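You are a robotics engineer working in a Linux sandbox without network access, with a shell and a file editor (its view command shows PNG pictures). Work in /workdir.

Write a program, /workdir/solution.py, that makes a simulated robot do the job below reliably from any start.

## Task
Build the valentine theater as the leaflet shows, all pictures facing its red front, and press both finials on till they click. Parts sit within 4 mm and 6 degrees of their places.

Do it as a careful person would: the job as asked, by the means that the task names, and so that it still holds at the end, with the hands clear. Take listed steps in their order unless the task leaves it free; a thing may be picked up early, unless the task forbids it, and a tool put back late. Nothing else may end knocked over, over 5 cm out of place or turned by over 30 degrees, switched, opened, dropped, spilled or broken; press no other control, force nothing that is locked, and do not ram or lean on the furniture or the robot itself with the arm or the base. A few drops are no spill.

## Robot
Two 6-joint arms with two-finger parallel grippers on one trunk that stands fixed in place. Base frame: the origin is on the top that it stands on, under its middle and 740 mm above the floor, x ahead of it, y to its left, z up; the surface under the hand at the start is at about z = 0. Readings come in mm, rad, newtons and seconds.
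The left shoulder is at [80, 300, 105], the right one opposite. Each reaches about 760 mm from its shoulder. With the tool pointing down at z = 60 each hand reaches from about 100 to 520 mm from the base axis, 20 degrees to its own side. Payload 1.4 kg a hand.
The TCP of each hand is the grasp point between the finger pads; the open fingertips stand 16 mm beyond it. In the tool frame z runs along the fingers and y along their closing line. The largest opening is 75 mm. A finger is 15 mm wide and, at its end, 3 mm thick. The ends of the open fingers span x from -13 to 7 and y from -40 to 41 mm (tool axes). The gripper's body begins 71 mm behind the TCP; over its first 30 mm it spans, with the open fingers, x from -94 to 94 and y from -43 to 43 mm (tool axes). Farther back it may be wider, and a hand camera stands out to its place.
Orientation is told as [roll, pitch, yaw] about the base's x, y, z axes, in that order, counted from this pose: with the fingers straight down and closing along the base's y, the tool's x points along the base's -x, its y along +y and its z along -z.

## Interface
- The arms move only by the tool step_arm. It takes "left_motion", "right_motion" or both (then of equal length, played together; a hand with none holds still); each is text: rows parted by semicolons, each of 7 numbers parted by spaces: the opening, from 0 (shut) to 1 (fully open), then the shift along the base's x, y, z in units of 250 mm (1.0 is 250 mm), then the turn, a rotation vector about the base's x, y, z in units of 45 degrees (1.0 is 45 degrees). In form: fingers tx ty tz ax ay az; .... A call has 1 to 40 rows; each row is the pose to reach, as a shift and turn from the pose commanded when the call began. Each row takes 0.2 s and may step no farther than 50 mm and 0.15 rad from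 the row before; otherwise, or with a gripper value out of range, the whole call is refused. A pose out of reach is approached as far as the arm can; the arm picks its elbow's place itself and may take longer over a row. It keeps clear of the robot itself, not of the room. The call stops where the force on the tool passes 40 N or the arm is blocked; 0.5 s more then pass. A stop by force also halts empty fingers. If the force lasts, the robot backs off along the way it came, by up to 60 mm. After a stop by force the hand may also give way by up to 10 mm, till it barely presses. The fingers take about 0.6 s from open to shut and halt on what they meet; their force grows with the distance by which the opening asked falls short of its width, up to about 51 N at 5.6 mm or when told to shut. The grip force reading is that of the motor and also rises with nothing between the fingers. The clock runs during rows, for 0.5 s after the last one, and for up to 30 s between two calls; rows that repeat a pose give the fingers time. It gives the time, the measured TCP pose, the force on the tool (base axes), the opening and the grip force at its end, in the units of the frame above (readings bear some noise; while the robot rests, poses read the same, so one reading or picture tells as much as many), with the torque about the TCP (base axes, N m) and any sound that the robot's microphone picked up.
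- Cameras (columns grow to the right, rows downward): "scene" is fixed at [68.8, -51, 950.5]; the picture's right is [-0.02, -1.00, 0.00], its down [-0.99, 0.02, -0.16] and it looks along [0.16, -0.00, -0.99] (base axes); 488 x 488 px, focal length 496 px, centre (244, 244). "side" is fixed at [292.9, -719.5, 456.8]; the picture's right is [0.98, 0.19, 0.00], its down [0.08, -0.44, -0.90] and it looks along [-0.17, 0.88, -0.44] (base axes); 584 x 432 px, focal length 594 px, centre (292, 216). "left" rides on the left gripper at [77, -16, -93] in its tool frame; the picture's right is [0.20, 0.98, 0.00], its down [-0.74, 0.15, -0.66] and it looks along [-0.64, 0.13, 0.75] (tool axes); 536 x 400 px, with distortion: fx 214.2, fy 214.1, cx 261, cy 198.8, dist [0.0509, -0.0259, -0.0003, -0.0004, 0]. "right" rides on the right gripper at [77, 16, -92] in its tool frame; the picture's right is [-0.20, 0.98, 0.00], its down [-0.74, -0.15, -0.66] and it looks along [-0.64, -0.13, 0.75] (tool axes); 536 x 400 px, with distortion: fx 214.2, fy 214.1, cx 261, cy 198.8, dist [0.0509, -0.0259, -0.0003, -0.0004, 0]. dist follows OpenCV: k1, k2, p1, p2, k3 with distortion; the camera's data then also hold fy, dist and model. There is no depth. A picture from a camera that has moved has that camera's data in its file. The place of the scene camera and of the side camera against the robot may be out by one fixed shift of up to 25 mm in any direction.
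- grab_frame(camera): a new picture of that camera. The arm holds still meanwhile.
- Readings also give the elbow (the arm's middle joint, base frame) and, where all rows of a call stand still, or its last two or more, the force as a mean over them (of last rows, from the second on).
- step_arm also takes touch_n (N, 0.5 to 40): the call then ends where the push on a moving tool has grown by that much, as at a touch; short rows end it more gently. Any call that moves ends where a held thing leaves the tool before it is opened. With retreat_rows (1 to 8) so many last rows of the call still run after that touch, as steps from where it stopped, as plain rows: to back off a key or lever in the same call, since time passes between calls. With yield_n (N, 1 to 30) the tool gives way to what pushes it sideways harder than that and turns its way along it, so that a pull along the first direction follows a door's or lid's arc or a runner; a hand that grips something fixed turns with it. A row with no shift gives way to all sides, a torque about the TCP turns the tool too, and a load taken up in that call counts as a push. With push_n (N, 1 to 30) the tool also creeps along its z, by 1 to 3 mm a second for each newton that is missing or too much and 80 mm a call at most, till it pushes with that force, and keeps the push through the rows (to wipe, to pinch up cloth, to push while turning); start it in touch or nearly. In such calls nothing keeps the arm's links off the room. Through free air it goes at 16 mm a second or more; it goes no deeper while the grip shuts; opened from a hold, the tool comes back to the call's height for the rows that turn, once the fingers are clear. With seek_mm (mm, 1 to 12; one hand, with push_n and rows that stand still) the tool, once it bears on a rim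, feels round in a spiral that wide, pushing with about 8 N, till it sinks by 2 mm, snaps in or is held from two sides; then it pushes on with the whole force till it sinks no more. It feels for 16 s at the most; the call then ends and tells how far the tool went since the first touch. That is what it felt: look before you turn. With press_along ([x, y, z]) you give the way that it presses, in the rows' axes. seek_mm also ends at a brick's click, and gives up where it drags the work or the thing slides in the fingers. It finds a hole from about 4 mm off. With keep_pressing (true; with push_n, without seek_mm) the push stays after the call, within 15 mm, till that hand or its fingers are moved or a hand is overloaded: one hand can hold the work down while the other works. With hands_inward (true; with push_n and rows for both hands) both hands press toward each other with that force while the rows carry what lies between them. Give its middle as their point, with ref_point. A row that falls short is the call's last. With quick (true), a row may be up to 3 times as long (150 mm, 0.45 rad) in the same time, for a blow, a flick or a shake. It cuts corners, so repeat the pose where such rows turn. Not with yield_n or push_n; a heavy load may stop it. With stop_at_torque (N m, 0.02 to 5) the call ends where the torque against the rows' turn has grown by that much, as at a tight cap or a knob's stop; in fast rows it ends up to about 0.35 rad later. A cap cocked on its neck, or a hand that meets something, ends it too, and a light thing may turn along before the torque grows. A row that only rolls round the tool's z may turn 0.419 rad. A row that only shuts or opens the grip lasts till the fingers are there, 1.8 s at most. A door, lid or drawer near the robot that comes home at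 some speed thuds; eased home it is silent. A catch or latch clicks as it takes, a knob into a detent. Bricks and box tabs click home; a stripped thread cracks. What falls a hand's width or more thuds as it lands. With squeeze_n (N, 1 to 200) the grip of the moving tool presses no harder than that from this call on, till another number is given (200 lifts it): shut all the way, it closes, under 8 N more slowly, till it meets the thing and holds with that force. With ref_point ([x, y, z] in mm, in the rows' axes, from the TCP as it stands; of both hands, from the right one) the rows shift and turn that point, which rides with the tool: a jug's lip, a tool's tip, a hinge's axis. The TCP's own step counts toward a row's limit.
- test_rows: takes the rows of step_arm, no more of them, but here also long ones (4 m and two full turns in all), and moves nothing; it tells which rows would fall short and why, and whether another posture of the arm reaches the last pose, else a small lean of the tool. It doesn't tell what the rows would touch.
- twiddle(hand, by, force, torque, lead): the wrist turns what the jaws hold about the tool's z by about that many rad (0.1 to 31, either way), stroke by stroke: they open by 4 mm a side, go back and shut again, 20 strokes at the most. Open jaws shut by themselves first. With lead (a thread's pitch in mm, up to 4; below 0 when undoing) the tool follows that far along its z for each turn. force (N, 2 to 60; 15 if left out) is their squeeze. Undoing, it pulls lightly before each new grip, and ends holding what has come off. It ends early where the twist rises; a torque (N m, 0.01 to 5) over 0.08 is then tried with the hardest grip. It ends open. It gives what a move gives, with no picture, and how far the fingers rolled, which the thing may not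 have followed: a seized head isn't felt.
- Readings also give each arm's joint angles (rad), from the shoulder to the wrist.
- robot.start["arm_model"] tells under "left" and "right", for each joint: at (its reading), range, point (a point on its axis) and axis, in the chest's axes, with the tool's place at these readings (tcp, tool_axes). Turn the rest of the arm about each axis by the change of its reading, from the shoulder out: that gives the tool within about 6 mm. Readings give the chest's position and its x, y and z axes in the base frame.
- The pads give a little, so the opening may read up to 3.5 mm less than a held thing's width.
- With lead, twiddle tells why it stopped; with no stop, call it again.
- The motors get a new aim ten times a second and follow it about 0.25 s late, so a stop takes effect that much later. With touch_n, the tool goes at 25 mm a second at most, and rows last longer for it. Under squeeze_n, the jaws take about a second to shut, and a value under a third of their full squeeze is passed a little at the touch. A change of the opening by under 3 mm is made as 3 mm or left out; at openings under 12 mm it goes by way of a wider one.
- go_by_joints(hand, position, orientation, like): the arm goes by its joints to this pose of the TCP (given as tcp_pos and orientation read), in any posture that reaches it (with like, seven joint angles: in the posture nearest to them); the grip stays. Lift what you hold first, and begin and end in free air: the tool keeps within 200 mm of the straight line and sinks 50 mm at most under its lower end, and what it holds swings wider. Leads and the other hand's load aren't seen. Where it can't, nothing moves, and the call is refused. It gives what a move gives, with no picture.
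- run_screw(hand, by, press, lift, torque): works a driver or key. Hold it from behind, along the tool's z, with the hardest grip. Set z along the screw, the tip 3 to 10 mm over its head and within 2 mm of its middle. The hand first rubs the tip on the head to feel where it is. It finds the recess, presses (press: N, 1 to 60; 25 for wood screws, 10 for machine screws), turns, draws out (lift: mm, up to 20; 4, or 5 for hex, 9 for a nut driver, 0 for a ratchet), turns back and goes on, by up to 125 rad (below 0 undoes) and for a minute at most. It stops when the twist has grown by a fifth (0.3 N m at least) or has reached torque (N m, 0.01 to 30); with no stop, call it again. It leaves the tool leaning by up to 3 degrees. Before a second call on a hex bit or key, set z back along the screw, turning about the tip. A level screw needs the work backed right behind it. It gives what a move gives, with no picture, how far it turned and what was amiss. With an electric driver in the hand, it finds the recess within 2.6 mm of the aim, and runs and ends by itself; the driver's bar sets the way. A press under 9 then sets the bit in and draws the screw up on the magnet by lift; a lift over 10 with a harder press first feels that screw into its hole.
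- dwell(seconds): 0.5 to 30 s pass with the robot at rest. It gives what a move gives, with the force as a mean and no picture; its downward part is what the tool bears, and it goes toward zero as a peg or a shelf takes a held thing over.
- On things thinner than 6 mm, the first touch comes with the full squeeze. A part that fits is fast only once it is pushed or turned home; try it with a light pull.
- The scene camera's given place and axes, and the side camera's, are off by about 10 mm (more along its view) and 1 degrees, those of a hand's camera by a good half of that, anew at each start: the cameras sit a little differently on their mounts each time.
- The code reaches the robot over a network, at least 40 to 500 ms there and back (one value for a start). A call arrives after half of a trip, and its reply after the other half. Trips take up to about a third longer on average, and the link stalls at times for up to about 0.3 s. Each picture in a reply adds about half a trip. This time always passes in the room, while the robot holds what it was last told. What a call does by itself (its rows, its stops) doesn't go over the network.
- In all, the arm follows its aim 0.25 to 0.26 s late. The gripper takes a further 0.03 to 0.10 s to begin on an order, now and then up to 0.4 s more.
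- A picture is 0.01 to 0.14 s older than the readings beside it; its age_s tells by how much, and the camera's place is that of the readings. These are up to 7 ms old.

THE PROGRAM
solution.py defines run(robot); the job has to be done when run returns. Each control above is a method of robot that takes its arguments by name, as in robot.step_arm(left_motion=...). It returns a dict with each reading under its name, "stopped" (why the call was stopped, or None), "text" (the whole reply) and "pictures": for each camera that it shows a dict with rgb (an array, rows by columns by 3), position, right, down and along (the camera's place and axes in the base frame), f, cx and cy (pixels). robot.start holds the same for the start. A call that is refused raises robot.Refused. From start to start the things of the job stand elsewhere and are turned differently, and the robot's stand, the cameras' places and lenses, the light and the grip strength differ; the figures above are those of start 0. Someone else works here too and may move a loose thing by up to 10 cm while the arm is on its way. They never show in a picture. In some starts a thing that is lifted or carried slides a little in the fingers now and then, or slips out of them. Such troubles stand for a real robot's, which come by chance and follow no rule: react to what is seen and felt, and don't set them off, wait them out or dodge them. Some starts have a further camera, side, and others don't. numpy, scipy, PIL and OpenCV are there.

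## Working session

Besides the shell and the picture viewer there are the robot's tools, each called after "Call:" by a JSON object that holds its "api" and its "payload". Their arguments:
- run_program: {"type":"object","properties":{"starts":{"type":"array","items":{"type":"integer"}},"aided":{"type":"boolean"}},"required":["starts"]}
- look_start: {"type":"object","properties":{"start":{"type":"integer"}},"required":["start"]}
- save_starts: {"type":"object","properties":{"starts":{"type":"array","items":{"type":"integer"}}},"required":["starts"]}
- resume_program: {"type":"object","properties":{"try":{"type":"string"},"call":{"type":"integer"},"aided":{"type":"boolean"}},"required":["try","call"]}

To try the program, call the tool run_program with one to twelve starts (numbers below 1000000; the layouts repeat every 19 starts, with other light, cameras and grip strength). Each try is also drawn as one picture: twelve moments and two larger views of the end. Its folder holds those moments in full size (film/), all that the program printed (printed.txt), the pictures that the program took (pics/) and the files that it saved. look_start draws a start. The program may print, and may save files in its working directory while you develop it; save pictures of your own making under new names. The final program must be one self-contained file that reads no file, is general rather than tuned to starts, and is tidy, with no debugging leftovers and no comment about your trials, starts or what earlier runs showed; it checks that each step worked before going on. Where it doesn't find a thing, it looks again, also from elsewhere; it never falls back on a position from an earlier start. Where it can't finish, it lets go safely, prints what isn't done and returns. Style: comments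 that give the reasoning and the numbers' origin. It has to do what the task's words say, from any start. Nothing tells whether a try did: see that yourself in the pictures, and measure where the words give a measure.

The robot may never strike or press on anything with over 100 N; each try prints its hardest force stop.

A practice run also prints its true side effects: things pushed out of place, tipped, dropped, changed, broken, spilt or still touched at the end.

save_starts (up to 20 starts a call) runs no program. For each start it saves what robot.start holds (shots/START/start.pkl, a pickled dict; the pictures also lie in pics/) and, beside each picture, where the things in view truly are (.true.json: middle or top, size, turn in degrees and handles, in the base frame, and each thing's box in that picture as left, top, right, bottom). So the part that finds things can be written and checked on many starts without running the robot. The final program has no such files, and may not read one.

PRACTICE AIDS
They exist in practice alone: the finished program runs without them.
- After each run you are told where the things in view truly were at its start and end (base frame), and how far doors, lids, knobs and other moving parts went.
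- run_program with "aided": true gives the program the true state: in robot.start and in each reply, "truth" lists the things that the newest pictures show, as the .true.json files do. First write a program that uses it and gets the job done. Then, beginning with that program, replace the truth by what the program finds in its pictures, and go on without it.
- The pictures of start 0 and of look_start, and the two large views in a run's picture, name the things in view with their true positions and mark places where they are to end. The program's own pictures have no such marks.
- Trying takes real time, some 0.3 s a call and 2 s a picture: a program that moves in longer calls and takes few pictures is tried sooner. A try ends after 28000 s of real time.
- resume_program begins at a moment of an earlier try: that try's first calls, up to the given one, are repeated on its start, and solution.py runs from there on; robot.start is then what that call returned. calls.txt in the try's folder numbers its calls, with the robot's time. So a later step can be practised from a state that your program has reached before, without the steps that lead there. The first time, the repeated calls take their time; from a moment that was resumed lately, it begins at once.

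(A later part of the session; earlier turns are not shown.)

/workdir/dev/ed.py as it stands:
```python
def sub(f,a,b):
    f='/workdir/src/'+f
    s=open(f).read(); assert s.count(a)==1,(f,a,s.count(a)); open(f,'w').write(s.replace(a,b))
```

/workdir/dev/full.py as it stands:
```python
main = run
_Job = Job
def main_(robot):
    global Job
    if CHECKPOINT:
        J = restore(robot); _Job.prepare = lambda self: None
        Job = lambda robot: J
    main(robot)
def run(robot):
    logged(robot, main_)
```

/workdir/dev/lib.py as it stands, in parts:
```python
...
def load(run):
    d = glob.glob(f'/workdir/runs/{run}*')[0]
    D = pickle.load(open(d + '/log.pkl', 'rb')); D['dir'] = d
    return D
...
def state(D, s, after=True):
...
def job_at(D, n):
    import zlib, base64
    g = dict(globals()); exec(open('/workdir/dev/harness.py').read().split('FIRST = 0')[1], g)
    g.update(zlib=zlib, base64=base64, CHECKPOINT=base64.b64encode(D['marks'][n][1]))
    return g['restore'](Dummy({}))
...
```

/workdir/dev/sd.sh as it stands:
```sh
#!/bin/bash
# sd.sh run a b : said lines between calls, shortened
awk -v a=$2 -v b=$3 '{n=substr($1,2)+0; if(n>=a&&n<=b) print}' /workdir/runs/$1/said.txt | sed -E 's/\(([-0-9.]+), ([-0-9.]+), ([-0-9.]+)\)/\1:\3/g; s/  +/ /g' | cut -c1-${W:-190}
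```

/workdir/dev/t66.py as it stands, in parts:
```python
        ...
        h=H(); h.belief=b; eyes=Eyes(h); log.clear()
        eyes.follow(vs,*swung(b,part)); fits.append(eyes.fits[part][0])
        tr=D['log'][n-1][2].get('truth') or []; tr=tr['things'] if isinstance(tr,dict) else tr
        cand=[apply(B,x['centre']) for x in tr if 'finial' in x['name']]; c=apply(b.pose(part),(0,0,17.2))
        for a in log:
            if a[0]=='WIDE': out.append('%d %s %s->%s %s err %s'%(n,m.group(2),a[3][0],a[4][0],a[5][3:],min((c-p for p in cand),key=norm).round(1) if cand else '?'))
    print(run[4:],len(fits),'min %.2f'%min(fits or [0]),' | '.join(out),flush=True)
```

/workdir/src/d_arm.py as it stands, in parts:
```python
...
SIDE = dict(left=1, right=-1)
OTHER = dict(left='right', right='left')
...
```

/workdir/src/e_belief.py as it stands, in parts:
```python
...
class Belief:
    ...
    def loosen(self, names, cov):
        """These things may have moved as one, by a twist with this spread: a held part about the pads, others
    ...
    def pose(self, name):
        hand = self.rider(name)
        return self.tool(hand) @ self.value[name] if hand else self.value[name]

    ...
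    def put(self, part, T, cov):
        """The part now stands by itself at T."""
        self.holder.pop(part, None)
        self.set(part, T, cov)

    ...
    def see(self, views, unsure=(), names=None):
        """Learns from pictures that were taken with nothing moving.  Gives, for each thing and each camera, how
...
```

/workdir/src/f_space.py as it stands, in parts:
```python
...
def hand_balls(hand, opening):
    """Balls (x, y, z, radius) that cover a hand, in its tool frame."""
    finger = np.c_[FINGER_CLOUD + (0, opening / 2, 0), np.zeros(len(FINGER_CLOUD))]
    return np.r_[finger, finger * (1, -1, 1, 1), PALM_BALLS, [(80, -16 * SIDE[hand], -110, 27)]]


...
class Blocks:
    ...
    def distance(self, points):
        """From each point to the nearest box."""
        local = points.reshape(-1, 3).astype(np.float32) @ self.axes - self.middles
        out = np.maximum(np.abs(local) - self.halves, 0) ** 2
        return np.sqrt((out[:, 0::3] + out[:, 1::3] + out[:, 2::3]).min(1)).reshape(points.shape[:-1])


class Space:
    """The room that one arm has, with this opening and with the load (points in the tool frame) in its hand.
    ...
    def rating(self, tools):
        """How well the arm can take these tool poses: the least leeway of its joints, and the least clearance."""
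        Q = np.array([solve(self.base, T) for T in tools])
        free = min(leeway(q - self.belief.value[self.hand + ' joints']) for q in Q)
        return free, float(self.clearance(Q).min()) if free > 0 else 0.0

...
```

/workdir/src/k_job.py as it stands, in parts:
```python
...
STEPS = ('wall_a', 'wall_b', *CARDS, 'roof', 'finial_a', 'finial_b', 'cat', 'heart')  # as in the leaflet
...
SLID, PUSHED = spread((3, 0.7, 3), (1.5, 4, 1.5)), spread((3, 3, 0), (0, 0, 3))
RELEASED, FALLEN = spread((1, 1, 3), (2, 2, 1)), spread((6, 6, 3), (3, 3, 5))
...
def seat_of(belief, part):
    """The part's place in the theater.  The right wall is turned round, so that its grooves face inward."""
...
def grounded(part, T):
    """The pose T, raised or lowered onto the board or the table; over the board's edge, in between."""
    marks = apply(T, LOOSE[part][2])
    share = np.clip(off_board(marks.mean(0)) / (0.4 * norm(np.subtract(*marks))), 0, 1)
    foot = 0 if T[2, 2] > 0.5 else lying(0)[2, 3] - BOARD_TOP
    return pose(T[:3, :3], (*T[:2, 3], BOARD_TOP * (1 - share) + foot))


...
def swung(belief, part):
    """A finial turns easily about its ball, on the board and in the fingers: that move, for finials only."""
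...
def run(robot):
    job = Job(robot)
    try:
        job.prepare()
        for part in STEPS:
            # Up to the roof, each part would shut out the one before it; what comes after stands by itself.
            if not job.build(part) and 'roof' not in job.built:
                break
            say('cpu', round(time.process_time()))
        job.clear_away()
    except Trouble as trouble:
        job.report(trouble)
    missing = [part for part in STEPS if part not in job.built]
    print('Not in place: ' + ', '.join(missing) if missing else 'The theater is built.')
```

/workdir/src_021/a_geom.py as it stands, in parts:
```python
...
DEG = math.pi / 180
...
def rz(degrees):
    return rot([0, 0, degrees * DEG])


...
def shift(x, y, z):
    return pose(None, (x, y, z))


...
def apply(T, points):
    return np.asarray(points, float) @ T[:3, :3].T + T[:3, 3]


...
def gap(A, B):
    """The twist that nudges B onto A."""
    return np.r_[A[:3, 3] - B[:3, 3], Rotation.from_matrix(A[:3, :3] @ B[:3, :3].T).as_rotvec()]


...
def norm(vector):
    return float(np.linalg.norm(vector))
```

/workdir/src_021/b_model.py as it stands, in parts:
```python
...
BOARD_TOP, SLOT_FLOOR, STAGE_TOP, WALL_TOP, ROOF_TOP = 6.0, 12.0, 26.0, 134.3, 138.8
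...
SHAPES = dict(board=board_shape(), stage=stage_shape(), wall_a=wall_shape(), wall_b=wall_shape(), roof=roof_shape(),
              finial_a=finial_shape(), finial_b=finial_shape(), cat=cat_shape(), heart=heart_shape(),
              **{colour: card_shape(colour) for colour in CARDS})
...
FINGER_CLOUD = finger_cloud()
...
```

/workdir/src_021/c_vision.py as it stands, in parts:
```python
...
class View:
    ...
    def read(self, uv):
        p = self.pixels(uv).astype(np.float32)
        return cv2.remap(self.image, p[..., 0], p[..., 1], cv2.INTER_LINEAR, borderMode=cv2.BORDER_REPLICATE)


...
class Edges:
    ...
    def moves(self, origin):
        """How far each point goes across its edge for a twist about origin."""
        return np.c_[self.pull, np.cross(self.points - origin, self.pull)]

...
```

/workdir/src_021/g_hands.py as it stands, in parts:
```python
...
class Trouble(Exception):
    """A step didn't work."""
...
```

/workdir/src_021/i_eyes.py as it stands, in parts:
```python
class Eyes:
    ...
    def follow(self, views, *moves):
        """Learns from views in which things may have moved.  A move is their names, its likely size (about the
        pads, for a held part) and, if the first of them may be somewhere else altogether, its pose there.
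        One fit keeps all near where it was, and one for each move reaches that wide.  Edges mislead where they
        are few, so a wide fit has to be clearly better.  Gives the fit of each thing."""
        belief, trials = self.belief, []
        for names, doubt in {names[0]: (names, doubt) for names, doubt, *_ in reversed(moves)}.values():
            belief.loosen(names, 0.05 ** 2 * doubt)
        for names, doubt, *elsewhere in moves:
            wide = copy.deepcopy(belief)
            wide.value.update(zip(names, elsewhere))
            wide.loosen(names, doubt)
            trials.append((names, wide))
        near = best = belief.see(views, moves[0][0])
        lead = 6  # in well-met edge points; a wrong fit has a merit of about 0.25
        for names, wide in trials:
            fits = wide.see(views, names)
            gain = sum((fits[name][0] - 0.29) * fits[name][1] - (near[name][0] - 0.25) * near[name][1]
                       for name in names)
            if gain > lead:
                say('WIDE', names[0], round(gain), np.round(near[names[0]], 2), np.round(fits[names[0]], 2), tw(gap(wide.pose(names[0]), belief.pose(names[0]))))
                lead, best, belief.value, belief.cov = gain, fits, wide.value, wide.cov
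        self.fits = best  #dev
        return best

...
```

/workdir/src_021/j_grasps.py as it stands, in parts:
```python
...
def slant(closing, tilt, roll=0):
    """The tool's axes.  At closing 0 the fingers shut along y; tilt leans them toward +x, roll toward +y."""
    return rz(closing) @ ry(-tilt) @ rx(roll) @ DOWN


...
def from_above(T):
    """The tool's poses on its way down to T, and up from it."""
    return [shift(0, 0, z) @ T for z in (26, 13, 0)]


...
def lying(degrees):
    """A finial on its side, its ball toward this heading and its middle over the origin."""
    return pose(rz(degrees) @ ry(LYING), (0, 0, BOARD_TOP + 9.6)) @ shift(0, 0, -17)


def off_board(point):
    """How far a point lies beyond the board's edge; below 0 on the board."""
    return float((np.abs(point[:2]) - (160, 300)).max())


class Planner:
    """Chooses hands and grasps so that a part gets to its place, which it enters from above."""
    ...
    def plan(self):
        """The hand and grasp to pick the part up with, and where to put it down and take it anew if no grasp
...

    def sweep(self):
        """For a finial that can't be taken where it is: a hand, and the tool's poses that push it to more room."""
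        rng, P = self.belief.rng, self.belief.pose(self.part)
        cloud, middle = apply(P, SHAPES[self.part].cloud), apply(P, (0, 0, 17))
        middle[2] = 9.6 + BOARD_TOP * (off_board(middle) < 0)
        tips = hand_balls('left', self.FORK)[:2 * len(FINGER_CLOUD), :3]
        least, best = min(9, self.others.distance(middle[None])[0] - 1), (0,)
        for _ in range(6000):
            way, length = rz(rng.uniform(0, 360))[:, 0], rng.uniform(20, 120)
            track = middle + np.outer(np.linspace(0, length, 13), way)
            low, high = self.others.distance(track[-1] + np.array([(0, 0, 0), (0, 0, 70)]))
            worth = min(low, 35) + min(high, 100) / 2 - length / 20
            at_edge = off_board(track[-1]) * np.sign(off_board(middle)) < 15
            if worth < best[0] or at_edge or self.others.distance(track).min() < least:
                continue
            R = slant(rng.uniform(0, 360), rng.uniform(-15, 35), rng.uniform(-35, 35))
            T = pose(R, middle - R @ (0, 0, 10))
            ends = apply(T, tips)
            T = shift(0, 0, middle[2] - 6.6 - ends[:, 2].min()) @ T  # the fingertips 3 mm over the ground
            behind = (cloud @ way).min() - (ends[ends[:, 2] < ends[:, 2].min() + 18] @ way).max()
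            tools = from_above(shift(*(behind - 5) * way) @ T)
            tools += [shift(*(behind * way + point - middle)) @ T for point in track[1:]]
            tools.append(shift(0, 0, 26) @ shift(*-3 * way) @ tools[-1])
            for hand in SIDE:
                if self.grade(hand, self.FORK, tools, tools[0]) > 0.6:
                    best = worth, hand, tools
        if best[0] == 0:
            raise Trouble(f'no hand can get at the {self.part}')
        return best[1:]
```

```bash
cd /workdir && export OMP_NUM_THREADS=1; cat > dev/t67.py <<'E'
exec(open('/workdir/dev/lib.py').read())
def tw(g): return np.r_[g[:3],g[3:]/DEG].round(1)
D=load('021_start103'); part='finial_a'
for n in (544,550,552,556,561,569,580,593,686,690):
    s=[s for s in D['states'] if s['n']==n][0]; b,vs=state(D,s,False)
    near=copy.deepcopy(b); f0=near.see(vs,[part])[part]; out=[]
    for seed in range(3):
        w=copy.deepcopy(b); w.rng=np.random.default_rng(seed); w.loosen(*swung(b,part)[0]); f=w.see(vs,[part])[part]
        out.append((np.round(f,2),tw(gap(w.pose(part),near.pose(part)))[3:]))
    print(n,np.round(f0,2),*out)
E
python3 dev/t67.py; sed -n 60,190p src/c_vision.py
```

```text
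544 [ 0.37 59.  ] (array([ 0.54, 63.  ]), array([-0.1, -0. , 13.2])) (array([ 0.54, 63.  ]), array([-0.1, -0. , 13.2])) (array([ 0.54, 63.  ]), array([-0.1, -0. , 13.2]))
550 [ 0.35 38.  ] (array([ 0.5, 38. ]), array([-0. ,  0. , 12.2])) (array([ 0.5, 38. ]), array([-0. ,  0. , 12.2])) (array([ 0.5, 38. ]), array([-0. ,  0. , 12.2]))
552 [ 0.22 39.  ] (array([ 0.38, 38.  ]), array([-0. , -0. , 13.6])) (array([ 0.38, 38.  ]), array([-0. , -0. , 13.6])) (array([ 0.38, 38.  ]), array([-0. , -0. , 13.5]))
556 [ 0.33 32.  ] (array([ 0.49, 30.  ]), array([ 0.3, -2.2, 12. ])) (array([ 0.5, 31. ]), array([-1.4, -2.3, 11.9])) (array([ 0.49, 30.  ]), array([ 0.4, -2.2, 12. ]))
561 [ 0.38 57.  ] (array([ 0.45, 52.  ]), array([-10.9,   0.3,  -4.4])) (array([ 0.45, 52.  ]), array([-10.9,   0.2,  -4.5])) (array([ 0.45, 52.  ]), array([-10.9,   0.2,  -4.6]))
569 [ 0.36 46.  ] (array([ 0.48, 40.  ]), array([-10.9,   0.8,  -1.7])) (array([ 0.48, 40.  ]), array([-10.9,   0.8,  -1.7])) (array([ 0.47, 41.  ]), array([-10.9,   0.8,  -2.6]))
580 [ 0.4 45. ] (array([ 0.47, 41.  ]), array([-12.3,  -0.1,  -3.1])) (array([ 0.47, 41.  ]), array([-12.3,  -0.1,  -3.1])) (array([ 0.47, 41.  ]), array([-12.3,  -0.1,  -3.1]))
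593 [ 0.35 51.  ] (array([ 0.44, 45.  ]), array([-11.2,  -0.8,  -3.3])) (array([ 0.44, 45.  ]), array([-11.2,  -0.8,  -3.3])) (array([ 0.44, 45.  ]), array([-11.2,  -0.8,  -3.3]))
686 [ 0.21 31.  ] (array([ 0.42, 31.  ]), array([-13.3,  -7.8,  -2.7])) (array([ 0.42, 31.  ]), array([-13.2,  -7.7,  -2.7])) (array([ 0.42, 31.  ]), array([-13.3,  -7.7,  -2.7]))
690 [ 0.35 56.  ] (array([ 0.52, 50.  ]), array([-15.6,   1. ,  -0.3])) (array([ 0.52, 50.  ]), array([-15.6,   1. ,  -0.3])) (array([ 0.52, 50.  ]), array([-15.7,   1. ,  -0.3]))
            i = np.flatnonzero((u >= low[0]) & (u <= high[0]) & (v >= low[1]) & (v <= high[1]) | (z.min() < 5))
            if not len(i):
                continue
            normals = solid.normals @ T[:3, :3].T
            slope = rays[i] @ normals.T
            facing = slope < -1e-9
            reach = -(solid.normals @ eye + solid.offsets) / np.where(facing, slope, np.maximum(slope, 1e-9))
            entries = np.where(facing, reach, -np.inf)
            face, entry = entries.argmax(1), entries.max(1)
            hit = (entry > 5) & (entry < np.where(facing, np.inf, reach).min(1)) & (entry < depth[i])
            depth[i[hit]], owner[i[hit]] = entry[hit], (number if solid.painted else -2)
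            colour[i[hit]] = (solid.colours * (0.7 + 0.3 * normals[:, 2:]))[face[hit]]  # the light comes from above
    return depth, colour, owner


HALF = 10  # a profile across an edge has this many half-pixel steps to each side
WINDOW = np.exp(-0.5 * ((np.arange(2 * HALF - 1) - HALF + 1) / 4.8) ** 2).astype(np.float32)


class Edges:
    """Points on the edges of the named bodies that should show in a view, each with the colour steps that the
    model expects across it."""

    def __init__(self, view, bodies, names, spacing=6.0):
        self.view = view
        A, B, body = self.segments(view, bodies, names)
        (a, za), (b, zb) = view.project(A), view.project(B)
        length = np.linalg.norm(b - a, axis=1)
        count = np.where(length > 1.5, np.maximum(1, length // spacing), 0).astype(int)
        line = np.repeat(np.arange(len(a)), count)
        s = (np.arange(len(line)) - np.repeat(np.cumsum(count) - count, count) + 0.5) / count[line]
        uv = a[line] + (b - a)[line] * s[:, None]
        s = s * za[line] / (s * za[line] + (1 - s) * zb[line])  # the same share, in space
        z = za[line] + (zb - za)[line] * s
        across = (b - a)[line, ::-1] * [-1, 1] / length[line, None]
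        i = np.flatnonzero(view.shows(uv))
        depth = cast(view, np.r_[uv[i] + 0.02 * across[i], uv[i] - 0.02 * across[i]], bodies)[0]
        i = i[depth.reshape(2, -1).max(0) > z[i] - 0.4]
        steps = (np.arange(2 * HALF) - HALF + 0.5) / 2
        depth, colour, owner = cast(view, (uv[i, None] + across[i, None] * steps[:, None]).reshape(-1, 2), bodies)
        depth, owner = depth.reshape(-1, 2 * HALF), owner.reshape(-1, 2 * HALF)
        jumps = np.diff(np.log(np.minimum(colour * view.gain, 255) + 25).reshape(-1, 2 * HALF, 3), axis=1)
        # Leave out edges without contrast, those in a crowd, and those that run close behind another thing's outline.
        behind = ((owner != body[line[i], None]) & (depth < z[i, None] - 4))[:, HALF - 5:HALF + 5].any(1)
        sizes = np.linalg.norm(jumps, axis=2)
        keep = (sizes[:, HALF - 1] > 0.13) & ((sizes > 0.1).sum(1) < 5) & ~(owner == -2).any(1) & ~behind
        i, self.contrast = i[keep], sizes[keep, HALF - 1]
        self.uv, self.across, self.line, self.z = uv[i], across[i], line[i], z[i]
        self.body = np.array(list(bodies))[body[self.line]]
        self.points = A[self.line] + (B - A)[self.line] * s[i, None]
        template = gaussian_filter1d(jumps[keep], 2.0, axis=1, mode='constant')  # the lenses blur by about a pixel
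        self.template = template / np.sqrt((template ** 2).sum(2) @ WINDOW)[:, None, None]
        # How many pixels each point goes across its edge for a millimetre along each axis.
        self.pull = np.c_[self.across * view.f, -(self.across * self.uv).sum(1)] / self.z[:, None] @ view.T[:3, :3].T

    @staticmethod
    def segments(view, bodies, names):
        """The ends and body numbers of the edges that face the camera, cut off 30 mm before it."""
        rows = [np.zeros((0, 7))]
        for number, (name, (solids, T)) in enumerate(bodies.items()):
            eye = (view.T[:3, 3] - T[:3, 3]) @ T[:3, :3]
            for solid in solids if name in names else ():
                shown = (solid.normals @ eye + solid.offsets > 0)[solid.edges[:, 2:]].sum(1)
                ends = apply(T, solid.points)[solid.edges[shown == 1 if solid.smooth else shown >= 1, :2]]
                rows.append(np.c_[ends.reshape(-1, 6), np.full(len(ends), number)])
        rows = np.concatenate(rows)
        rows = rows[np.maximum(view.project(rows[:, :3])[1], view.project(rows[:, 3:6])[1]) > 31]
        A, B = rows[:, :3], rows[:, 3:6]
        za, zb = view.project(A)[1][:, None], view.project(B)[1][:, None]
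        cut = A + (B - A) * (30 - za) / (zb - za + 1e-9)
        return np.where(za < 30, cut, A), np.where(zb < 30, cut, B), rows[:, 6].astype(int)

    def moves(self, origin):
        """How far each point goes across its edge for a twist about origin."""
        return np.c_[self.pull, np.cross(self.points - origin, self.pull)]

    def match(self, reach):
        """Finds, up to reach pixels to either side of each point, the places that look like its edge."""
        k = self.middle = int(2 * reach) + 2
        steps = (np.arange(2 * (HALF + k)) - HALF - k + 0.5) / 2
        line = self.uv[:, None] + self.across[:, None] * steps[:, None]
        along = self.across[:, None, ::-1] * [1, -1]
        real = sum(self.view.read(line + along * o) for o in range(-2, 3)) / 5
        level = gaussian_filter1d(real, 4.0, axis=1)[:, HALF:HALF + 2 * k + 1] + 0.2
        real = gaussian_filter1d(np.diff(real, axis=1), 1.2, axis=1)
        windows = np.lib.stride_tricks.sliding_window_view
        template = (self.template * WINDOW[:, None]).astype(np.float32)
        dots = np.einsum('nsck,nkc->nsc', windows(real, len(WINDOW), axis=1), template)
        energy = (windows(real ** 2, len(WINDOW), axis=1) @ WINDOW / level ** 2).sum(2)
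        # The likeness is taken on relative steps, which light and colour cast don't change; the place on the
        # plain ones, which don't draw it toward the dark side.
        inside = self.view.inside(line[:, HALF:HALF + 2 * k + 1])
        likeness = (dots / level).sum(2) / np.sqrt(energy + 0.06 ** 2) * inside
        d = dots.sum(2)
        before, here, after = d[:, :-2], d[:, 1:-1], d[:, 2:]
        self.merit = np.pad((here > before) & (here >= after), ((0, 0), (1, 1))) * (likeness > 0.35) * likeness ** 2
        self.offset = np.tile((np.arange(2 * k + 1) - k) / 2, (len(d), 1))
        peak = 0.25 * (after - before) / np.maximum(2 * here - before - after, 1e-6)  # of a parabola through the three
        self.offset[:, 1:-1] += np.clip(peak, -0.25, 0.25)

    def pick(self, expected, width):
        """Each point's best match within about width of the expected offset: its offset, and its merit (0 to 1)."""
        merit = self.merit * np.exp(-0.5 * ((self.offset - expected[:, None]) / width) ** 2)
        return self.offset[np.arange(len(merit)), merit.argmax(1)], merit.max(1)

    def search(self, i, J, start, cov, rng):
        """The change of state, likely under cov, that lays most of the points i on matching edges.  J tells how
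        the state moves them, start their offsets so far.  Random guesses, ever closer round the best ones."""
        values, vectors = np.linalg.eigh(cov)
        L = vectors * np.sqrt(np.maximum(values, 0))
        _, sizes, V = np.linalg.svd(J @ L / math.sqrt(len(J)), full_matrices=False)
        sizes = sizes[:int(np.clip((sizes > 0.4).sum(), 1, 8))]
        L = L @ V[:len(sizes)].T
        guesses = np.r_[np.zeros((1, len(sizes))), 1.2 * rng.normal(size=(3000, len(sizes)))]
        width = max(1.0, 0.22 * sizes[0])
        every = slice(None, None, 1 + len(i) // 400)
        for _ in range(6):
            table = gaussian_filter1d(self.merit[i[every]], 2 * width, axis=1, mode='constant') * 5 * width
            table -= table.mean(1, keepdims=True)
            column = np.rint(2 * (guesses @ (J[every] @ L).T + start[every])).astype(int) + self.middle
            gain = table[np.arange(len(table)), np.clip(column, 0, 2 * self.middle)].mean(1)
            gain = gain - 0.003 * (guesses ** 2).sum(1)
            guesses = np.repeat(guesses[np.argsort(-gain)[:24]], 40, 0)
            guesses[1:] += rng.normal(size=guesses[1:].shape) * np.minimum(0.5 * width / sizes, 0.6)
            width = max(0.8, 0.7 * width)
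        return L @ guesses[0]


def overhead(view, z, xs, ys, step):
    """The picture redrawn as a map of the level z; rows go along x and columns along y."""
    X, Y = np.meshgrid(np.arange(*xs, step), np.arange(*ys, step), indexing='ij')
```

```bash
cd /workdir && export OMP_NUM_THREADS=1; python3 - <<'E'
exec(open('dev/ed.py').read())
sub('i_eyes.py',"""        lead = 6  # in well-met edge points; a wrong fit has a merit of about 0.25
""","""        # The lead is in well-met edge points, of which a finial has only some 40; a wrong fit has a merit of 0.25.
        lead = 2.2 if moves[0][0][0].startswith('finial') else 6
""")
s=open('dev/t66.py').read()
s=s.replace("eyes.follow(vs,*swung(b,part));","old=b.pose(part); eyes.follow(vs,([part],SLID if part in b.holder else RELEASED if m.group(2)=='left' else PUSHED),*swung(b,part));")
s=s.replace("""        for a in log:
            if a[0]=='WIDE': out.append('%d %s %s->%s %s err %s'%(n,m.group(2),a[3][0],a[4][0],a[5][3:],min((c-p for p in cand),key=norm).round(1) if cand else '?'))""",
"""        fs=[x for x in tr if 'finial' in x['name']]
        def err(T):
            if not fs: return '?'
            x=min(fs,key=lambda x:norm(apply(B,x['centre'])-c)); return '%.1f/%.0f'%(norm(apply(T,(0,0,17.2))-apply(B,x['centre'])),math.acos(T[2,2])/DEG-x.get('tilt',0))
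        for a in [a for a in log if a[0]=='WIDE'][-1:]: out.append('%d %s %s->%s %.0fdeg err %s->%s'%(n,m.group(2),a[3][0],a[4][0],math.acos(min(1,old[:3,2]@b.pose(part)[:3,2]))/DEG,err(old),err(b.pose(part))))""")
open('dev/t66.py','w').write(s)
E
cat dev/tr.py | head -20; (timeout 560 python3 dev/t66.py 021_ 017_ > tmp/o1.txt 2>&1 &  timeout 560 python3 dev/t66.py 020_ 019_ > tmp/o2.txt 2>&1; wait); cat tmp/o1.txt tmp/o2.txt | grep "err" | cut -c1-700
```

```text
# truth of stage and walls against the belief, at each fit
exec(open('/workdir/dev/lib.py').read())
run=sys.argv[1]; a,b=map(int,sys.argv[2].split('-'))
D=load(run)
def things(tr): return tr['things'] if isinstance(tr,dict) else tr
t={x['name']:x for x in things(D['start']['truth'])}
B=inv(pose(rz(t['theater board']['yaw']+90),t['theater board']['centre'][:2]+[0])); y0=t['theater board']['yaw']
seen=set()
for i,s in enumerate(D['states']):
    if not a<=s['n']<=b or s['n'] in seen: continue
    seen.add(s['n'])
    nxt=next((x for x in D['states'][i:] if x['n']>s['n']),None)
    val=(nxt['before']['value'] if nxt else s['after'])
    tr=things(D['log'][s['n']-1][2].get('truth') or [])
    out=[]
    for x in tr:
        if any(k in x['name'] for k in sys.argv[3:] or ('stage','wall')):
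            out.append('%s %s %.1f %s'%(x['name'][-12:],apply(B,x['centre']).round(1),(x['yaw']-y0+45)%90-45, x.get('tilt','')))
    bel=' '.join('%s %s'%(n,apply(val[n],(0,0,70 if 'wall' in n else 16)).round(1)) for n in ('stage','wall_a','wall_b'))
    print(s['n'],' | '.join(out),'|| ',bel)
start62 10 min 0.53 535 check 0.61->0.72 3deg err 0.9/-3->0.7/1
start103 22 min 0.35 544 left 0.36->0.54 12deg err 4.3/1->0.7/1 | 550 approach 0.35->0.5 13deg err 2.0/1->0.7/1 | 552 approach 0.22->0.38 14deg err 1.8/1->0.9/1 | 556 lifted 0.33->0.5 12deg err 1.6/1->0.5/2 | 569 check 0.36->0.48 11deg err 1.9/-12->0.9/-1 | 605 check 0.4->0.52 13deg err 2.1/-15->0.6/-1 | 616 check 0.41->0.51 13deg err 2.5/-15->1.0/-2 | 686 lifted 0.21->0.42 15deg err 2.5/-14->1.4/1 | 690 check 0.35->0.52 16deg err 2.0/-15->0.6/1
start72 17 min 0.01 729 approach 0.12->0.27 5deg err 0.5/1->3.8/1
start83 10 min 0.45 549 check 0.38->0.58 8deg err 1.4/-8->1.0/0
```

```bash
cd /workdir && export OMP_NUM_THREADS=1; python3 - <<'E'
exec(open('dev/ed.py').read())
sub('i_eyes.py',"""            gain = sum((fits[name][0] - 0.29) * fits[name][1] - (near[name][0] - 0.25) * near[name][1]
                       for name in names)
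""","""            gain = (sum((fits[name][0] - 0.29) * fits[name][1] for name in names)
                    - max(0, sum((near[name][0] - 0.25) * near[name][1] for name in names)))
""")
s=open('src/j_grasps.py').read()
i=s.index("    def sweep(self):")
s=s[:i]+'''    def sweep(self):
        """For a finial that can't be taken where it is: a hand, and the tool's poses that push it to more room.
        In a tight spot few pushes will do, so the best of many random ones are varied further, ever less."""
        rng, P = self.belief.rng, self.belief.pose(self.part)
        cloud, middle = apply(P, SHAPES[self.part].cloud), apply(P, (0, 0, 17))
        middle[2] = 9.6 + BOARD_TOP * (off_board(middle) < 0)
        tips = hand_balls('left', self.FORK)[:2 * len(FINGER_CLOUD), :3]
        least = min(9, self.others.distance(middle[None])[0] - 1)
        spaces = {hand: Space(self.belief, hand, self.FORK, without=(self.part, OTHER[hand])) for hand in SIDE}

        def push(hand, figures):
            """A push's worth, what it lacks in room (about in mm), and the tool's poses."""
            toward, length, aside, *turns = figures
            way, side, _ = rz(toward).T
            track = middle + np.outer(np.linspace(0, length, 9), way)
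            R = slant(*turns)
            T = pose(R, middle + aside * side - R @ (0, 0, 10))
            ends = apply(T, tips)
            T = shift(0, 0, middle[2] - 6.6 - ends[:, 2].min()) @ T  # the fingertips 3 mm over the ground
            behind = (cloud @ way).min() - (ends[ends[:, 2] < ends[:, 2].min() + 18] @ way).max()
            tools = from_above(shift(*(behind - 5) * way) @ T)
            tools += [shift(*(behind * way + point - middle)) @ T for point in track[1:]]
            tools.append(shift(0, 0, 26) @ shift(*-3 * way) @ tools[-1])
            free, clear = spaces[hand].rating(tools)
            lack = np.maximum(0, (least - self.others.distance(track).min(), 300 * (0.1 - free), 2 - clear,
                                  15 - off_board(track[-1]) * np.sign(off_board(middle)))).sum()
            low, high = self.others.distance(track[-1] + np.array([(0, 0, 0), (0, 0, 70)]))
            worth = min(low, 35) + min(high, 100) / 2 + 2 * min(clear, 6) - length / 20 - abs(aside)
            return worth - 30 * lack - 100 * (lack > 0), lack, hand, figures, tools

        low, high = np.array([(-360, 25, -4, -360, -15, -40), (360, 120, 4, 360, 35, 40)])
        pushes = [push(hand, rng.uniform(low, high)) for hand in SIDE for _ in range(1000)]
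        for size in np.geomspace(0.8, 0.1, 10):
            pushes = sorted(pushes, key=lambda entry: -entry[0])[:int(60 * size)]
            pushes += [push(hand, np.clip(rng.normal(figures, size * np.array((25, 25, 3, 25, 15, 15))), low, high))
                       for _, _, hand, figures, _ in pushes for _ in range(int(10 / size))]
        _, lack, hand, _, tools = max(pushes, key=lambda entry: entry[0])
        if lack > 0:
            raise Trouble(f'no hand can get at the {self.part}')
        return hand, tools
'''
open('src/j_grasps.py','w').write(s)
E
cat > dev/t68.py <<'E'
# random resting places of a fallen finial: is there a plan, after how many sweeps?
exec(open('/workdir/dev/lib.py').read())
run,n,seed,N=sys.argv[1],int(sys.argv[2]),int(sys.argv[3]),int(sys.argv[4])
D=load(run); rng=np.random.default_rng(seed); part='finial_a'
for k in range(N):
    job=job_at(D,n); b=job.belief
    P=Planner(b,part,seat_of(b,part))
    while k or seed:
        T=grounded(part,shift(*rng.uniform((-200,-230),(130,130)),0)@lying(rng.uniform(0,360)))
        if 0<P.others.distance(apply(T,SHAPES[part].cloud)).min()<12: b.put(part,T,PUSHED); break
    out=[]; t=time.time()
    for _ in range(4):
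        P=Planner(b,part,seat_of(b,part)); T=b.pose(part); out.append('%s %d'%(apply(T,(0,0,17))[:2].round(),math.atan2(T[1,2],T[0,2])/DEG))
        p=P.plan()
        if p: out.append('PLAN %s %s'%(p[0][0],P.note)); break
        try: hand,tools=P.sweep()
        except Trouble: out.append('FAIL'); break
        d=(tools[-2][:3,3]-tools[2][:3,3]); d=d*(1-5/norm(d)); b.put(part,shift(*d)@T,PUSHED); out.append('sweep '+hand[0])
    print(' '.join(out),'%.0fs'%(time.time()-t),flush=True)
E
(timeout 570 python3 dev/t68.py 021_start107 532 0 25 > tmp/o1.txt 2>&1 &  timeout 570 python3 dev/t68.py 021_start103 548 1 25 > tmp/o2.txt 2>&1; wait); cat tmp/o1.txt; echo; cat tmp/o2.txt
```

```text
[-67. -92.] -179 sweep r [-115.  -89.] -179 PLAN l (2.62, 481) 28s
[109.  64.] 0 PLAN l (2.05, 1053) 2s
[  3. -92.] -1 sweep r [123. -92.] -1 PLAN r (2.53, 570) 16s
[  -4. -108.] 140 sweep r [ -66. -127.] 140 PLAN r (2.6, 497) 19s
[  -8. -122.] -118 PLAN r (np.float64(2.22), 876) 2s
[ 108. -189.] -97 PLAN r 2.4 1s
[106. 118.] 5 PLAN l (np.float64(2.45), 648) 8s
[ 65. 102.] 95 PLAN l (np.float64(1.93), 1169) 2s
[-66.  98.] 15 sweep l [-145.  105.] 15 PLAN l 2.45 14s
[ 111. -184.] -48 PLAN r 2.62 1s
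[ -98. -133.] -49 PLAN r (2.6, 497) 5s
[ 128. -116.] 65 PLAN r 2.44 1s
[  22. -116.] -104 PLAN r (2.6, 497) 5s
[16. 99.] 23 sweep l [135. 112.] 23 PLAN l (2.38, 720) 22s
[102. -59.] -49 PLAN r (np.float64(1.92), 1176) 2s
[  32. -124.] -83 sweep r [ -66. -127.] -83 PLAN l (2.6, 497) 29s
[ -84. -168.] 141 PLAN r (np.float64(2.04), 1060) 4s
[  30. -112.] 63 sweep r [ 135. -104.] 63 PLAN r 2.38 14s
[-155. -117.] -102 PLAN r (np.float64(2.41), 694) 7s
[  97. -107.] 86 PLAN r (np.float64(2.54), 908) 2s
[  40. -200.] 126 PLAN r 2.62 1s
[101.  66.] 64 PLAN l (np.float64(2.37), 733) 2s
[ -43. -137.] 56 PLAN l (2.2, 900) 7s
[  -5. -107.] 109 sweep r [ -66. -127.] 109 PLAN l (2.62, 481) 27s
[ 89. 109.] 94 PLAN l 2.28 1s

[ 113. -118.] 152 PLAN r (2.2, 900) 5s
[-107.  -55.] -6 PLAN l (2.62, 481) 12s
[ -30. -188.] -135 PLAN r (2.62, 481) 17s
[-110. -227.] -127 PLAN r (2.32, 777) 4s
[ 118. -176.] 173 PLAN r (2.53, 570) 6s
[  74. -207.] -62 PLAN r 2.58 1s
[-146.  -95.] 114 PLAN r 2.65 1s
[  30. -184.] 135 PLAN r 1.7 1s
[ -96. -117.] -152 PLAN r (np.float64(2.16), 936) 3s
[  80. -185.] -95 PLAN r 2.62 1s
[-138.  -89.] 83 PLAN r 2.62 1s
[-98. -88.] -21 PLAN r (np.float64(2.06), 1038) 2s
[  99. -224.] 109 PLAN r (2.62, 481) 11s
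[-53. -96.] 171 sweep r [-133.  -83.] 171 PLAN r 2.52 14s
[-158. -150.] -157 PLAN r (np.float64(2.46), 645) 4s
[-105.   52.] 90 PLAN l (np.float64(2.37), 731) 4s
[ -12. -173.] -17 PLAN r (np.float64(2.34), 759) 3s
[  37. -131.] 48 PLAN r (np.float64(2.22), 876) 2s
[  73. -208.] 33 PLAN r 2.62 1s
[106.  -6.] 42 PLAN l (np.float64(1.88), 1224) 2s
[ 13. 111.] 125 PLAN l (2.38, 723) 2s
[  49. -206.] 59 PLAN r 2.62 1s
[-109.  -32.] -159 PLAN l 2.52 1s
[113.   4.] -149 PLAN r (1.97, 1130) 2s
[ -79. -209.] -129 PLAN r (np.float64(2.34), 764) 5s
```

```bash
cd /workdir && export OMP_NUM_THREADS=1; python3 - <<'E'
exec(open('dev/ed.py').read())
sub('k_job.py',"""        for part in STEPS:
            # Up to the roof, each part would shut out the one before it; what comes after stands by itself.
""","""        # Up to the roof, each part would shut out the one before it.  The last four stand by themselves, so one
        # that can't be got at is tried again when the others are out of its way.
        for part in STEPS + STEPS[-4:]:
""")
E
python3 dev/build.py dev/harness.py dev/full.py @021_start107:532; sed -n 190,260p src/c_vision.py
```

```text
    X, Y = np.meshgrid(np.arange(*xs, step), np.arange(*ys, step), indexing='ij')
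    uv, depth = view.project(np.stack([X, Y, np.full(X.shape, z)], -1))
    return view.read(uv) * (view.inside(uv) & (depth > 0))[..., None], X, Y


def red_plates(view, z, size, xs, ys, count):
    """The poses, best first, at which a level red plate of this size may lie at the height z."""
    image, X, Y = overhead(view, z, xs, ys, 3.0)
    r, g, b = np.moveaxis(image + 0.05, -1, 0)
    red = np.clip((r / np.maximum(g, b) - 1.4) / 0.4, 0, 1).astype(np.float32)  # the paint has 2, wood 1.25
    u, v = np.meshgrid(*[np.arange(-135, 136, 3.0)] * 2, indexing='ij')
    best, turn = np.full(red.shape, -1.0), np.zeros(red.shape)
    for degrees in range(-90, 90, 3):
        c, s = math.cos(degrees * DEG), math.sin(degrees * DEG)
        out = np.maximum(np.abs(c * u + s * v) - size[0] / 2, np.abs(c * v - s * u) - size[1] / 2)
        plate, rim = out < 0, (out > 3) & (out < 18)
        kernel = (plate / plate.sum() - rim / rim.sum()).astype(np.float32)
        score = cv2.filter2D(red, -1, kernel, borderType=cv2.BORDER_CONSTANT)
        turn[score > best] = degrees
        best = np.maximum(best, score)
    found = []
    while len(found) < count and best.max() > 0.25:
        i = np.unravel_index(best.argmax(), best.shape)
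        found.append(pose(rz(turn[i]), (X[i], Y[i], 0)))
        best[np.hypot(X - X[i], Y - Y[i]) < 45] = 0
    return found


def hue(rgb):
    """What is left of a colour without its brightness."""
    logs = np.log(np.asarray(rgb, np.float32) + 12)
    return logs - logs.mean(-1, keepdims=True)


def bare(view, points, bodies):
    """Whether the bare board or table should show in line with each of these points, and the colour there."""
    uv, depth = view.project(points)
    _, colour, owner = cast(view, uv, bodies)
    ground = [k for k, name in enumerate(bodies) if name in ('board', 'room')]
    return np.isin(owner, ground) & view.inside(uv) & (depth > 0), colour


def cover(view, bodies, solids, colour, rests, middle, radius, step):
    """How much of a loose thing's outline shows its colour instead of the ground's (-1 to 1), for each of the
    poses that it can rest in, shifted over a square grid round middle.  bodies is all else, which may hide it
    or have its colour."""
    z = apply(rests[0], np.concatenate([solid.points for solid in solids]))[:, 2].mean()
    rim = int(max(np.abs(solid.points).max() for solid in solids) * 1.7 / step) + 2
    n = int(radius / step) + rim
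    image, X, Y = overhead(view, z, *[(c - n * step, c + (n + 0.5) * step) for c in middle[:2]], step)
    ground, expected = bare(view, np.c_[X.ravel(), Y.ravel(), np.full(X.size, z)], bodies)
    ground, expected = ground.reshape(X.shape), hue(expected).reshape(image.shape)
    change, wanted = hue(128 * image) - expected, hue(COLOURS[colour]) - expected
    change -= np.median(change[ground], axis=0) if ground.any() else 0  # the camera's colour cast
    share = (change * wanted).sum(-1) / np.maximum((wanted ** 2).sum(-1), 1e-3)
    astray = np.linalg.norm(change - share[..., None] * wanted, axis=-1) > 0.2
    # The ground stays under a share of 0.15, and in a pale picture the thing has 0.5.  Glints on the gold are
    # up to 9 mm wide and have the ground's hue; what may be one counts half.
    evidence = (np.clip((share - 0.27) / 0.12, -1, 1) * ~astray * ground).astype(np.float32)
    glint = cv2.getStructuringElement(cv2.MORPH_ELLIPSE, (1 + 2 * round(5 / step),) * 2)
    evidence = np.maximum(evidence, np.minimum(cv2.morphologyEx(evidence, cv2.MORPH_CLOSE, glint), 0.5)) * ground
    eye, outlines = view.T[:3, 3] - (*middle[:2], 0), np.zeros((len(rests), 2 * rim + 1, 2 * rim + 1), np.float32)
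    for rest, outline in zip(rests, outlines):
        for solid in solids:
            rays = apply(rest, solid.points) - eye
            flat = (eye[:2] + rays[:, :2] * (z - eye[2]) / np.minimum(rays[:, 2:], -1)) / step + rim
            cv2.fillConvexPoly(outline, cv2.convexHull(np.rint(16 * flat[:, ::-1]).astype(np.int32)), 1, shift=4)
    sums = [cv2.filter2D(evidence, -1, outline)[rim:-rim, rim:-rim] for outline in outlines]
    return np.array(sums) / max(1, outlines[0].sum())
```

Call:
{"api": "resume_program", "payload": {"try": "021_start107", "call": 532, "aided": true}}

```text
start 107: the program ran to its end; ended at 1379 s after 211 calls; force stops 0; side effects: none; picture: runs/022_start107/film.png
truly, at the start (base frame, mm): grooved side wall middle [417.0, 190.0, 76.0], turned -90.0 degrees; grooved side wall middle [417.0, 270.0, 76.0], turned -90.0 degrees; red scenery card middle [393.0, -155.0, 60.0], turned -90.0 degrees; pink scenery card middle [317.0, -155.0, 60.0], turned -90.0 degrees; green scenery card middle [469.0, -155.0, 60.0], turned -90.0 degrees; yellow scenery card middle [355.0, -155.0, 60.0], turned -90.0 degrees; blue scenery card middle [434.0, -155.0, 60.0], turned -90.0 degrees; theater roof middle [257.0, 240.0, 17.0], turned -90.0 degrees; gold heart crest middle [245.0, -222.0, 35.0], turned -90.0 degrees; cat actor figure middle [245.0, -148.0, 43.0], turned -90.0 degrees; gold finial middle [270.0, -85.0, 23.0], turned -90.0 degrees; gold finial middle [218.0, -85.0, 23.0], turned -90.0 degrees; tea towel middle [343.0, 477.0, 22.0], its own corners [[479.0, 491.0, 1.0], [359.0, 539.0, 1.0], [216.0, 393.0, 1.0], [323.0, 530.0, 30.0]], 20% lying open; theater stage middle [343.0, 40.0, 16.0], turned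 -90.0 degrees; theater board middle [345.0, 40.0, 10.0], turned -90.0 degrees; theater leaflet middle [610.0, 40.0, 133.0], turned -90.0 degrees
truly, at the end (base frame, mm): grooved side wall middle [355.0, -23.0, 82.0], turned 90.0 degrees; grooved side wall middle [355.0, 104.0, 82.0], turned -90.0 degrees; red scenery card middle [311.0, 40.0, 80.0], turned -90.0 degrees; pink scenery card middle [333.0, 40.0, 80.0], turned -90.0 degrees; green scenery card middle [355.0, 40.0, 80.0], turned -90.0 degrees; yellow scenery card middle [377.0, 40.0, 80.0], turned -90.0 degrees; blue scenery card middle [399.0, 40.0, 80.0], turned -90.0 degrees; theater roof middle [354.0, 40.0, 146.0], turned -90.0 degrees; gold heart crest middle [354.0, 40.0, 169.0], turned -90.0 degrees; cat actor figure middle [275.0, 9.0, 49.0], turned -90.0 degrees; gold finial middle [355.0, 106.0, 157.0], turned 171.0 degrees; gold finial middle [355.0, -26.0, 157.0], turned -19.0 degrees; tea towel middle [343.0, 477.0, 22.0], its own corners [[479.0, 491.0, 1.0], [359.0, 539.0, 1.0], [216.0, 393.0, 1.0], [323.0, 530.0, 30.0]], 20% lying open
Setback: the finial_b is not where it was seen.
The theater is built.
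```

```bash
cd /workdir; W=200 bash dev/sd.sh 022_start107 530 640 | grep -v "press\|feel\|hover" | head -50; cp -r src src_022; python3 dev/build.py dev/harness.py dev/full.py; cat dev/build.py
```

```text
[532] cpu 1
[532] cpu 1
[532] cpu 1
[532] cpu 1
[532] cpu 1
[532] cpu 1
[532] cpu 1
[532] cpu 1
[533] mark finial_a
[533] PLAN sweep
[535] approach finial_a [ 0.39 29. ] [-0.19 -0.39 -0.01 -0. -0. -0.21]
[540] spot finial_a scene camera 1.28 [-95.46 -94.57 13.94] 165 lying
[540] mark finial_a
[540] PLAN finial_a right hd0 t75 at0:24.4 0 False None 2.57
[543] approach finial_a [ 0.4 36. ] [ 0.07 -0.75 -0.01 -0. -0.01 -1.32]
[547] approach finial_a [ 0.34 36. ] [-0.02 -0.02 -0.01 -0. -0. 0.17]
[549] width 19.2 53.3 [0.4, -0.8, 2.0] [-0.26 0.41 0.34 0.02 -0.07 -0.04]
[551] lifted 14 [ 0.53 32. ] [-0.1 -0.47 0.22 0.48 -0.22 -0.31] 19.2
[551] bring 2 0
[553] watch 40 (np.float64(0.35), array([ 21.57, 211.25, 154.08]))
[556] check [ 0.56 57. ] moved [ 0.02 0.05 -0.43 -0.06 0.42 0.05] since taken [-0.08 -0.42 -0.21]
[556] mark finial_a over
[564] check [ 0.54 55. ] moved [ 0.11 0. -0.15 0.03 -0.33 0.01] since taken [ 0.03 -0.42 -0.36]
[585] heard heard snap
[586] eased [ 1.22 -1.05 1.2 -0.08 -1.04 0.14] [-0.5 1.4 3. ]
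[588] mark left
[590] left finial_a [ 0.57 47. ] [-0.09 0.41 0.77 -0.04 -0.05 0.02]
[590] cpu 28
[593] mark finial_b
[593] PLAN finial_b left hd0 t35 at0:24.4 0 False None 3.4
[595] approach finial_b [ 0. 38.] [ 0. -0.02 0.02 0. -0. -0.01]
[595] spot? finial_b left camera stays -1.01 shown 1.00 best -0.06 False
[595] spot finial_b left camera -0.06 [-84.98 -82.77 6. ] 0 
[595] trouble the finial_b is not where it was seen
[597] spot finial_b scene camera 1.13 [-125.24 -33.25 13.94] -90 lying
[597] mark finial_b
[597] PLAN finial_b left hd0 t85 at0:24.4 0 False None 2.62
[600] approach finial_b [ 0.47 37. ] [ 1.07 -0.44 0. 0. 0. -2.89]
[605] approach finial_b [ 0.39 39. ] [-0.08 0. -0.02 0.01 -0. 0.02]
[609] width 19.2 51.4 [0.4, 0.4, -0.1] [ 0.36 0.4 -0.77 0.02 -0.08 0. ]
[611] lifted 10 [ 0.37 33. ] [-0.14 0.15 -0.01 0.03 0.21 0.16] 19.5
[611] bring 2 23
[612] watch 40 (np.float64(0.3), array([ 28.99, -146.71, 244.37]))
[615] check [ 0.34 62. ] moved [-0.01 -0.15 -0.43 0.08 0.65 -0.5 ] since taken [-0.14 -0. -0.44]
[615] mark finial_b over
[623] check [ 0.33 41. ] moved [-0.1 -0.03 -0.02 -0.02 0.1 -0.06] since taken [-0.24 -0.03 -0.46]
import sys,glob,pickle,base64
def source(extra=()):
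    return ''.join(open(f).read() for f in sorted(glob.glob('/workdir/src/[a-z]_*.py')))+''.join('\n\n'+open(f).read() for f in extra)
if __name__=='__main__':
    # build.py [files] [@run:call]  (the checkpoint at that call is embedded for resume_program)
    s=source([a for a in sys.argv[1:] if a[0]!='@'])
    for a in sys.argv[1:]:
        if a[0]=='@':
            run,n=a[1:].split(':'); D=pickle.load(open(glob.glob(f'/workdir/runs/{run}*')[0]+'/log.pkl','rb'))
            s+=f"\nFIRST = {n}\nCHECKPOINT = {base64.b64encode(D['marks'][int(n)][1])!r}\n"
    open('/workdir/solution.py','w').write(s)
```

```bash
cd /workdir; ls; diff -r src src_022 && echo same; python3 dev/build.py dev/harness.py dev/full.py; wc -l solution.py; tail -30 solution.py
```

```text
dev
pics
runs
shots
solution.py
src
src_013
src_016
src_019
src_020
src_021
src_022
src_pre
start0
tmp
same
2149 solution.py
FIRST = 0
CHECKPOINT = None
def plain(job):
    H = job.hands
    return dict(belief={k: v for k, v in job.belief.__dict__.items()},
                hands={k: v for k, v in H.__dict__.items() if k not in ('robot', 'belief', 'lenses', 'reply')},
                lenses={h: dict(v.__dict__, image=v.image.shape, blank=None) for h, v in H.lenses.items()},
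                job={k: v for k, v in job.__dict__.items() if k not in ('belief', 'hands', 'eyes')})
def mark(job, label=''):
    REC.marks[REC.n + FIRST] = (label, zlib.compress(pickle.dumps(plain(job)))); say('mark', label)
def restore(robot):
    d = pickle.loads(zlib.decompress(base64.b64decode(CHECKPOINT)))
    job = Job.__new__(Job); job.belief = Belief(); job.belief.__dict__.update(d['belief'])
    H = job.hands = Hands.__new__(Hands); H.__dict__.update(d['hands']); H.robot = robot; H.belief = job.belief; H.reply = robot.start; H.lenses = {}
    for h, v in d['lenses'].items():
        H.lenses[h] = View.__new__(View); H.lenses[h].__dict__.update(v, image=np.zeros(v['image'], np.float32), blank=np.zeros(v['image'][:2], bool), gain=v.get('gain', 1))
    job.eyes = Eyes(H); job.__dict__.update(d['job'])
    return job


main = run
_Job = Job
def main_(robot):
    global Job
    if CHECKPOINT:
        J = restore(robot); _Job.prepare = lambda self: None
        Job = lambda robot: J
    main(robot)
def run(robot):
    logged(robot, main_)
```

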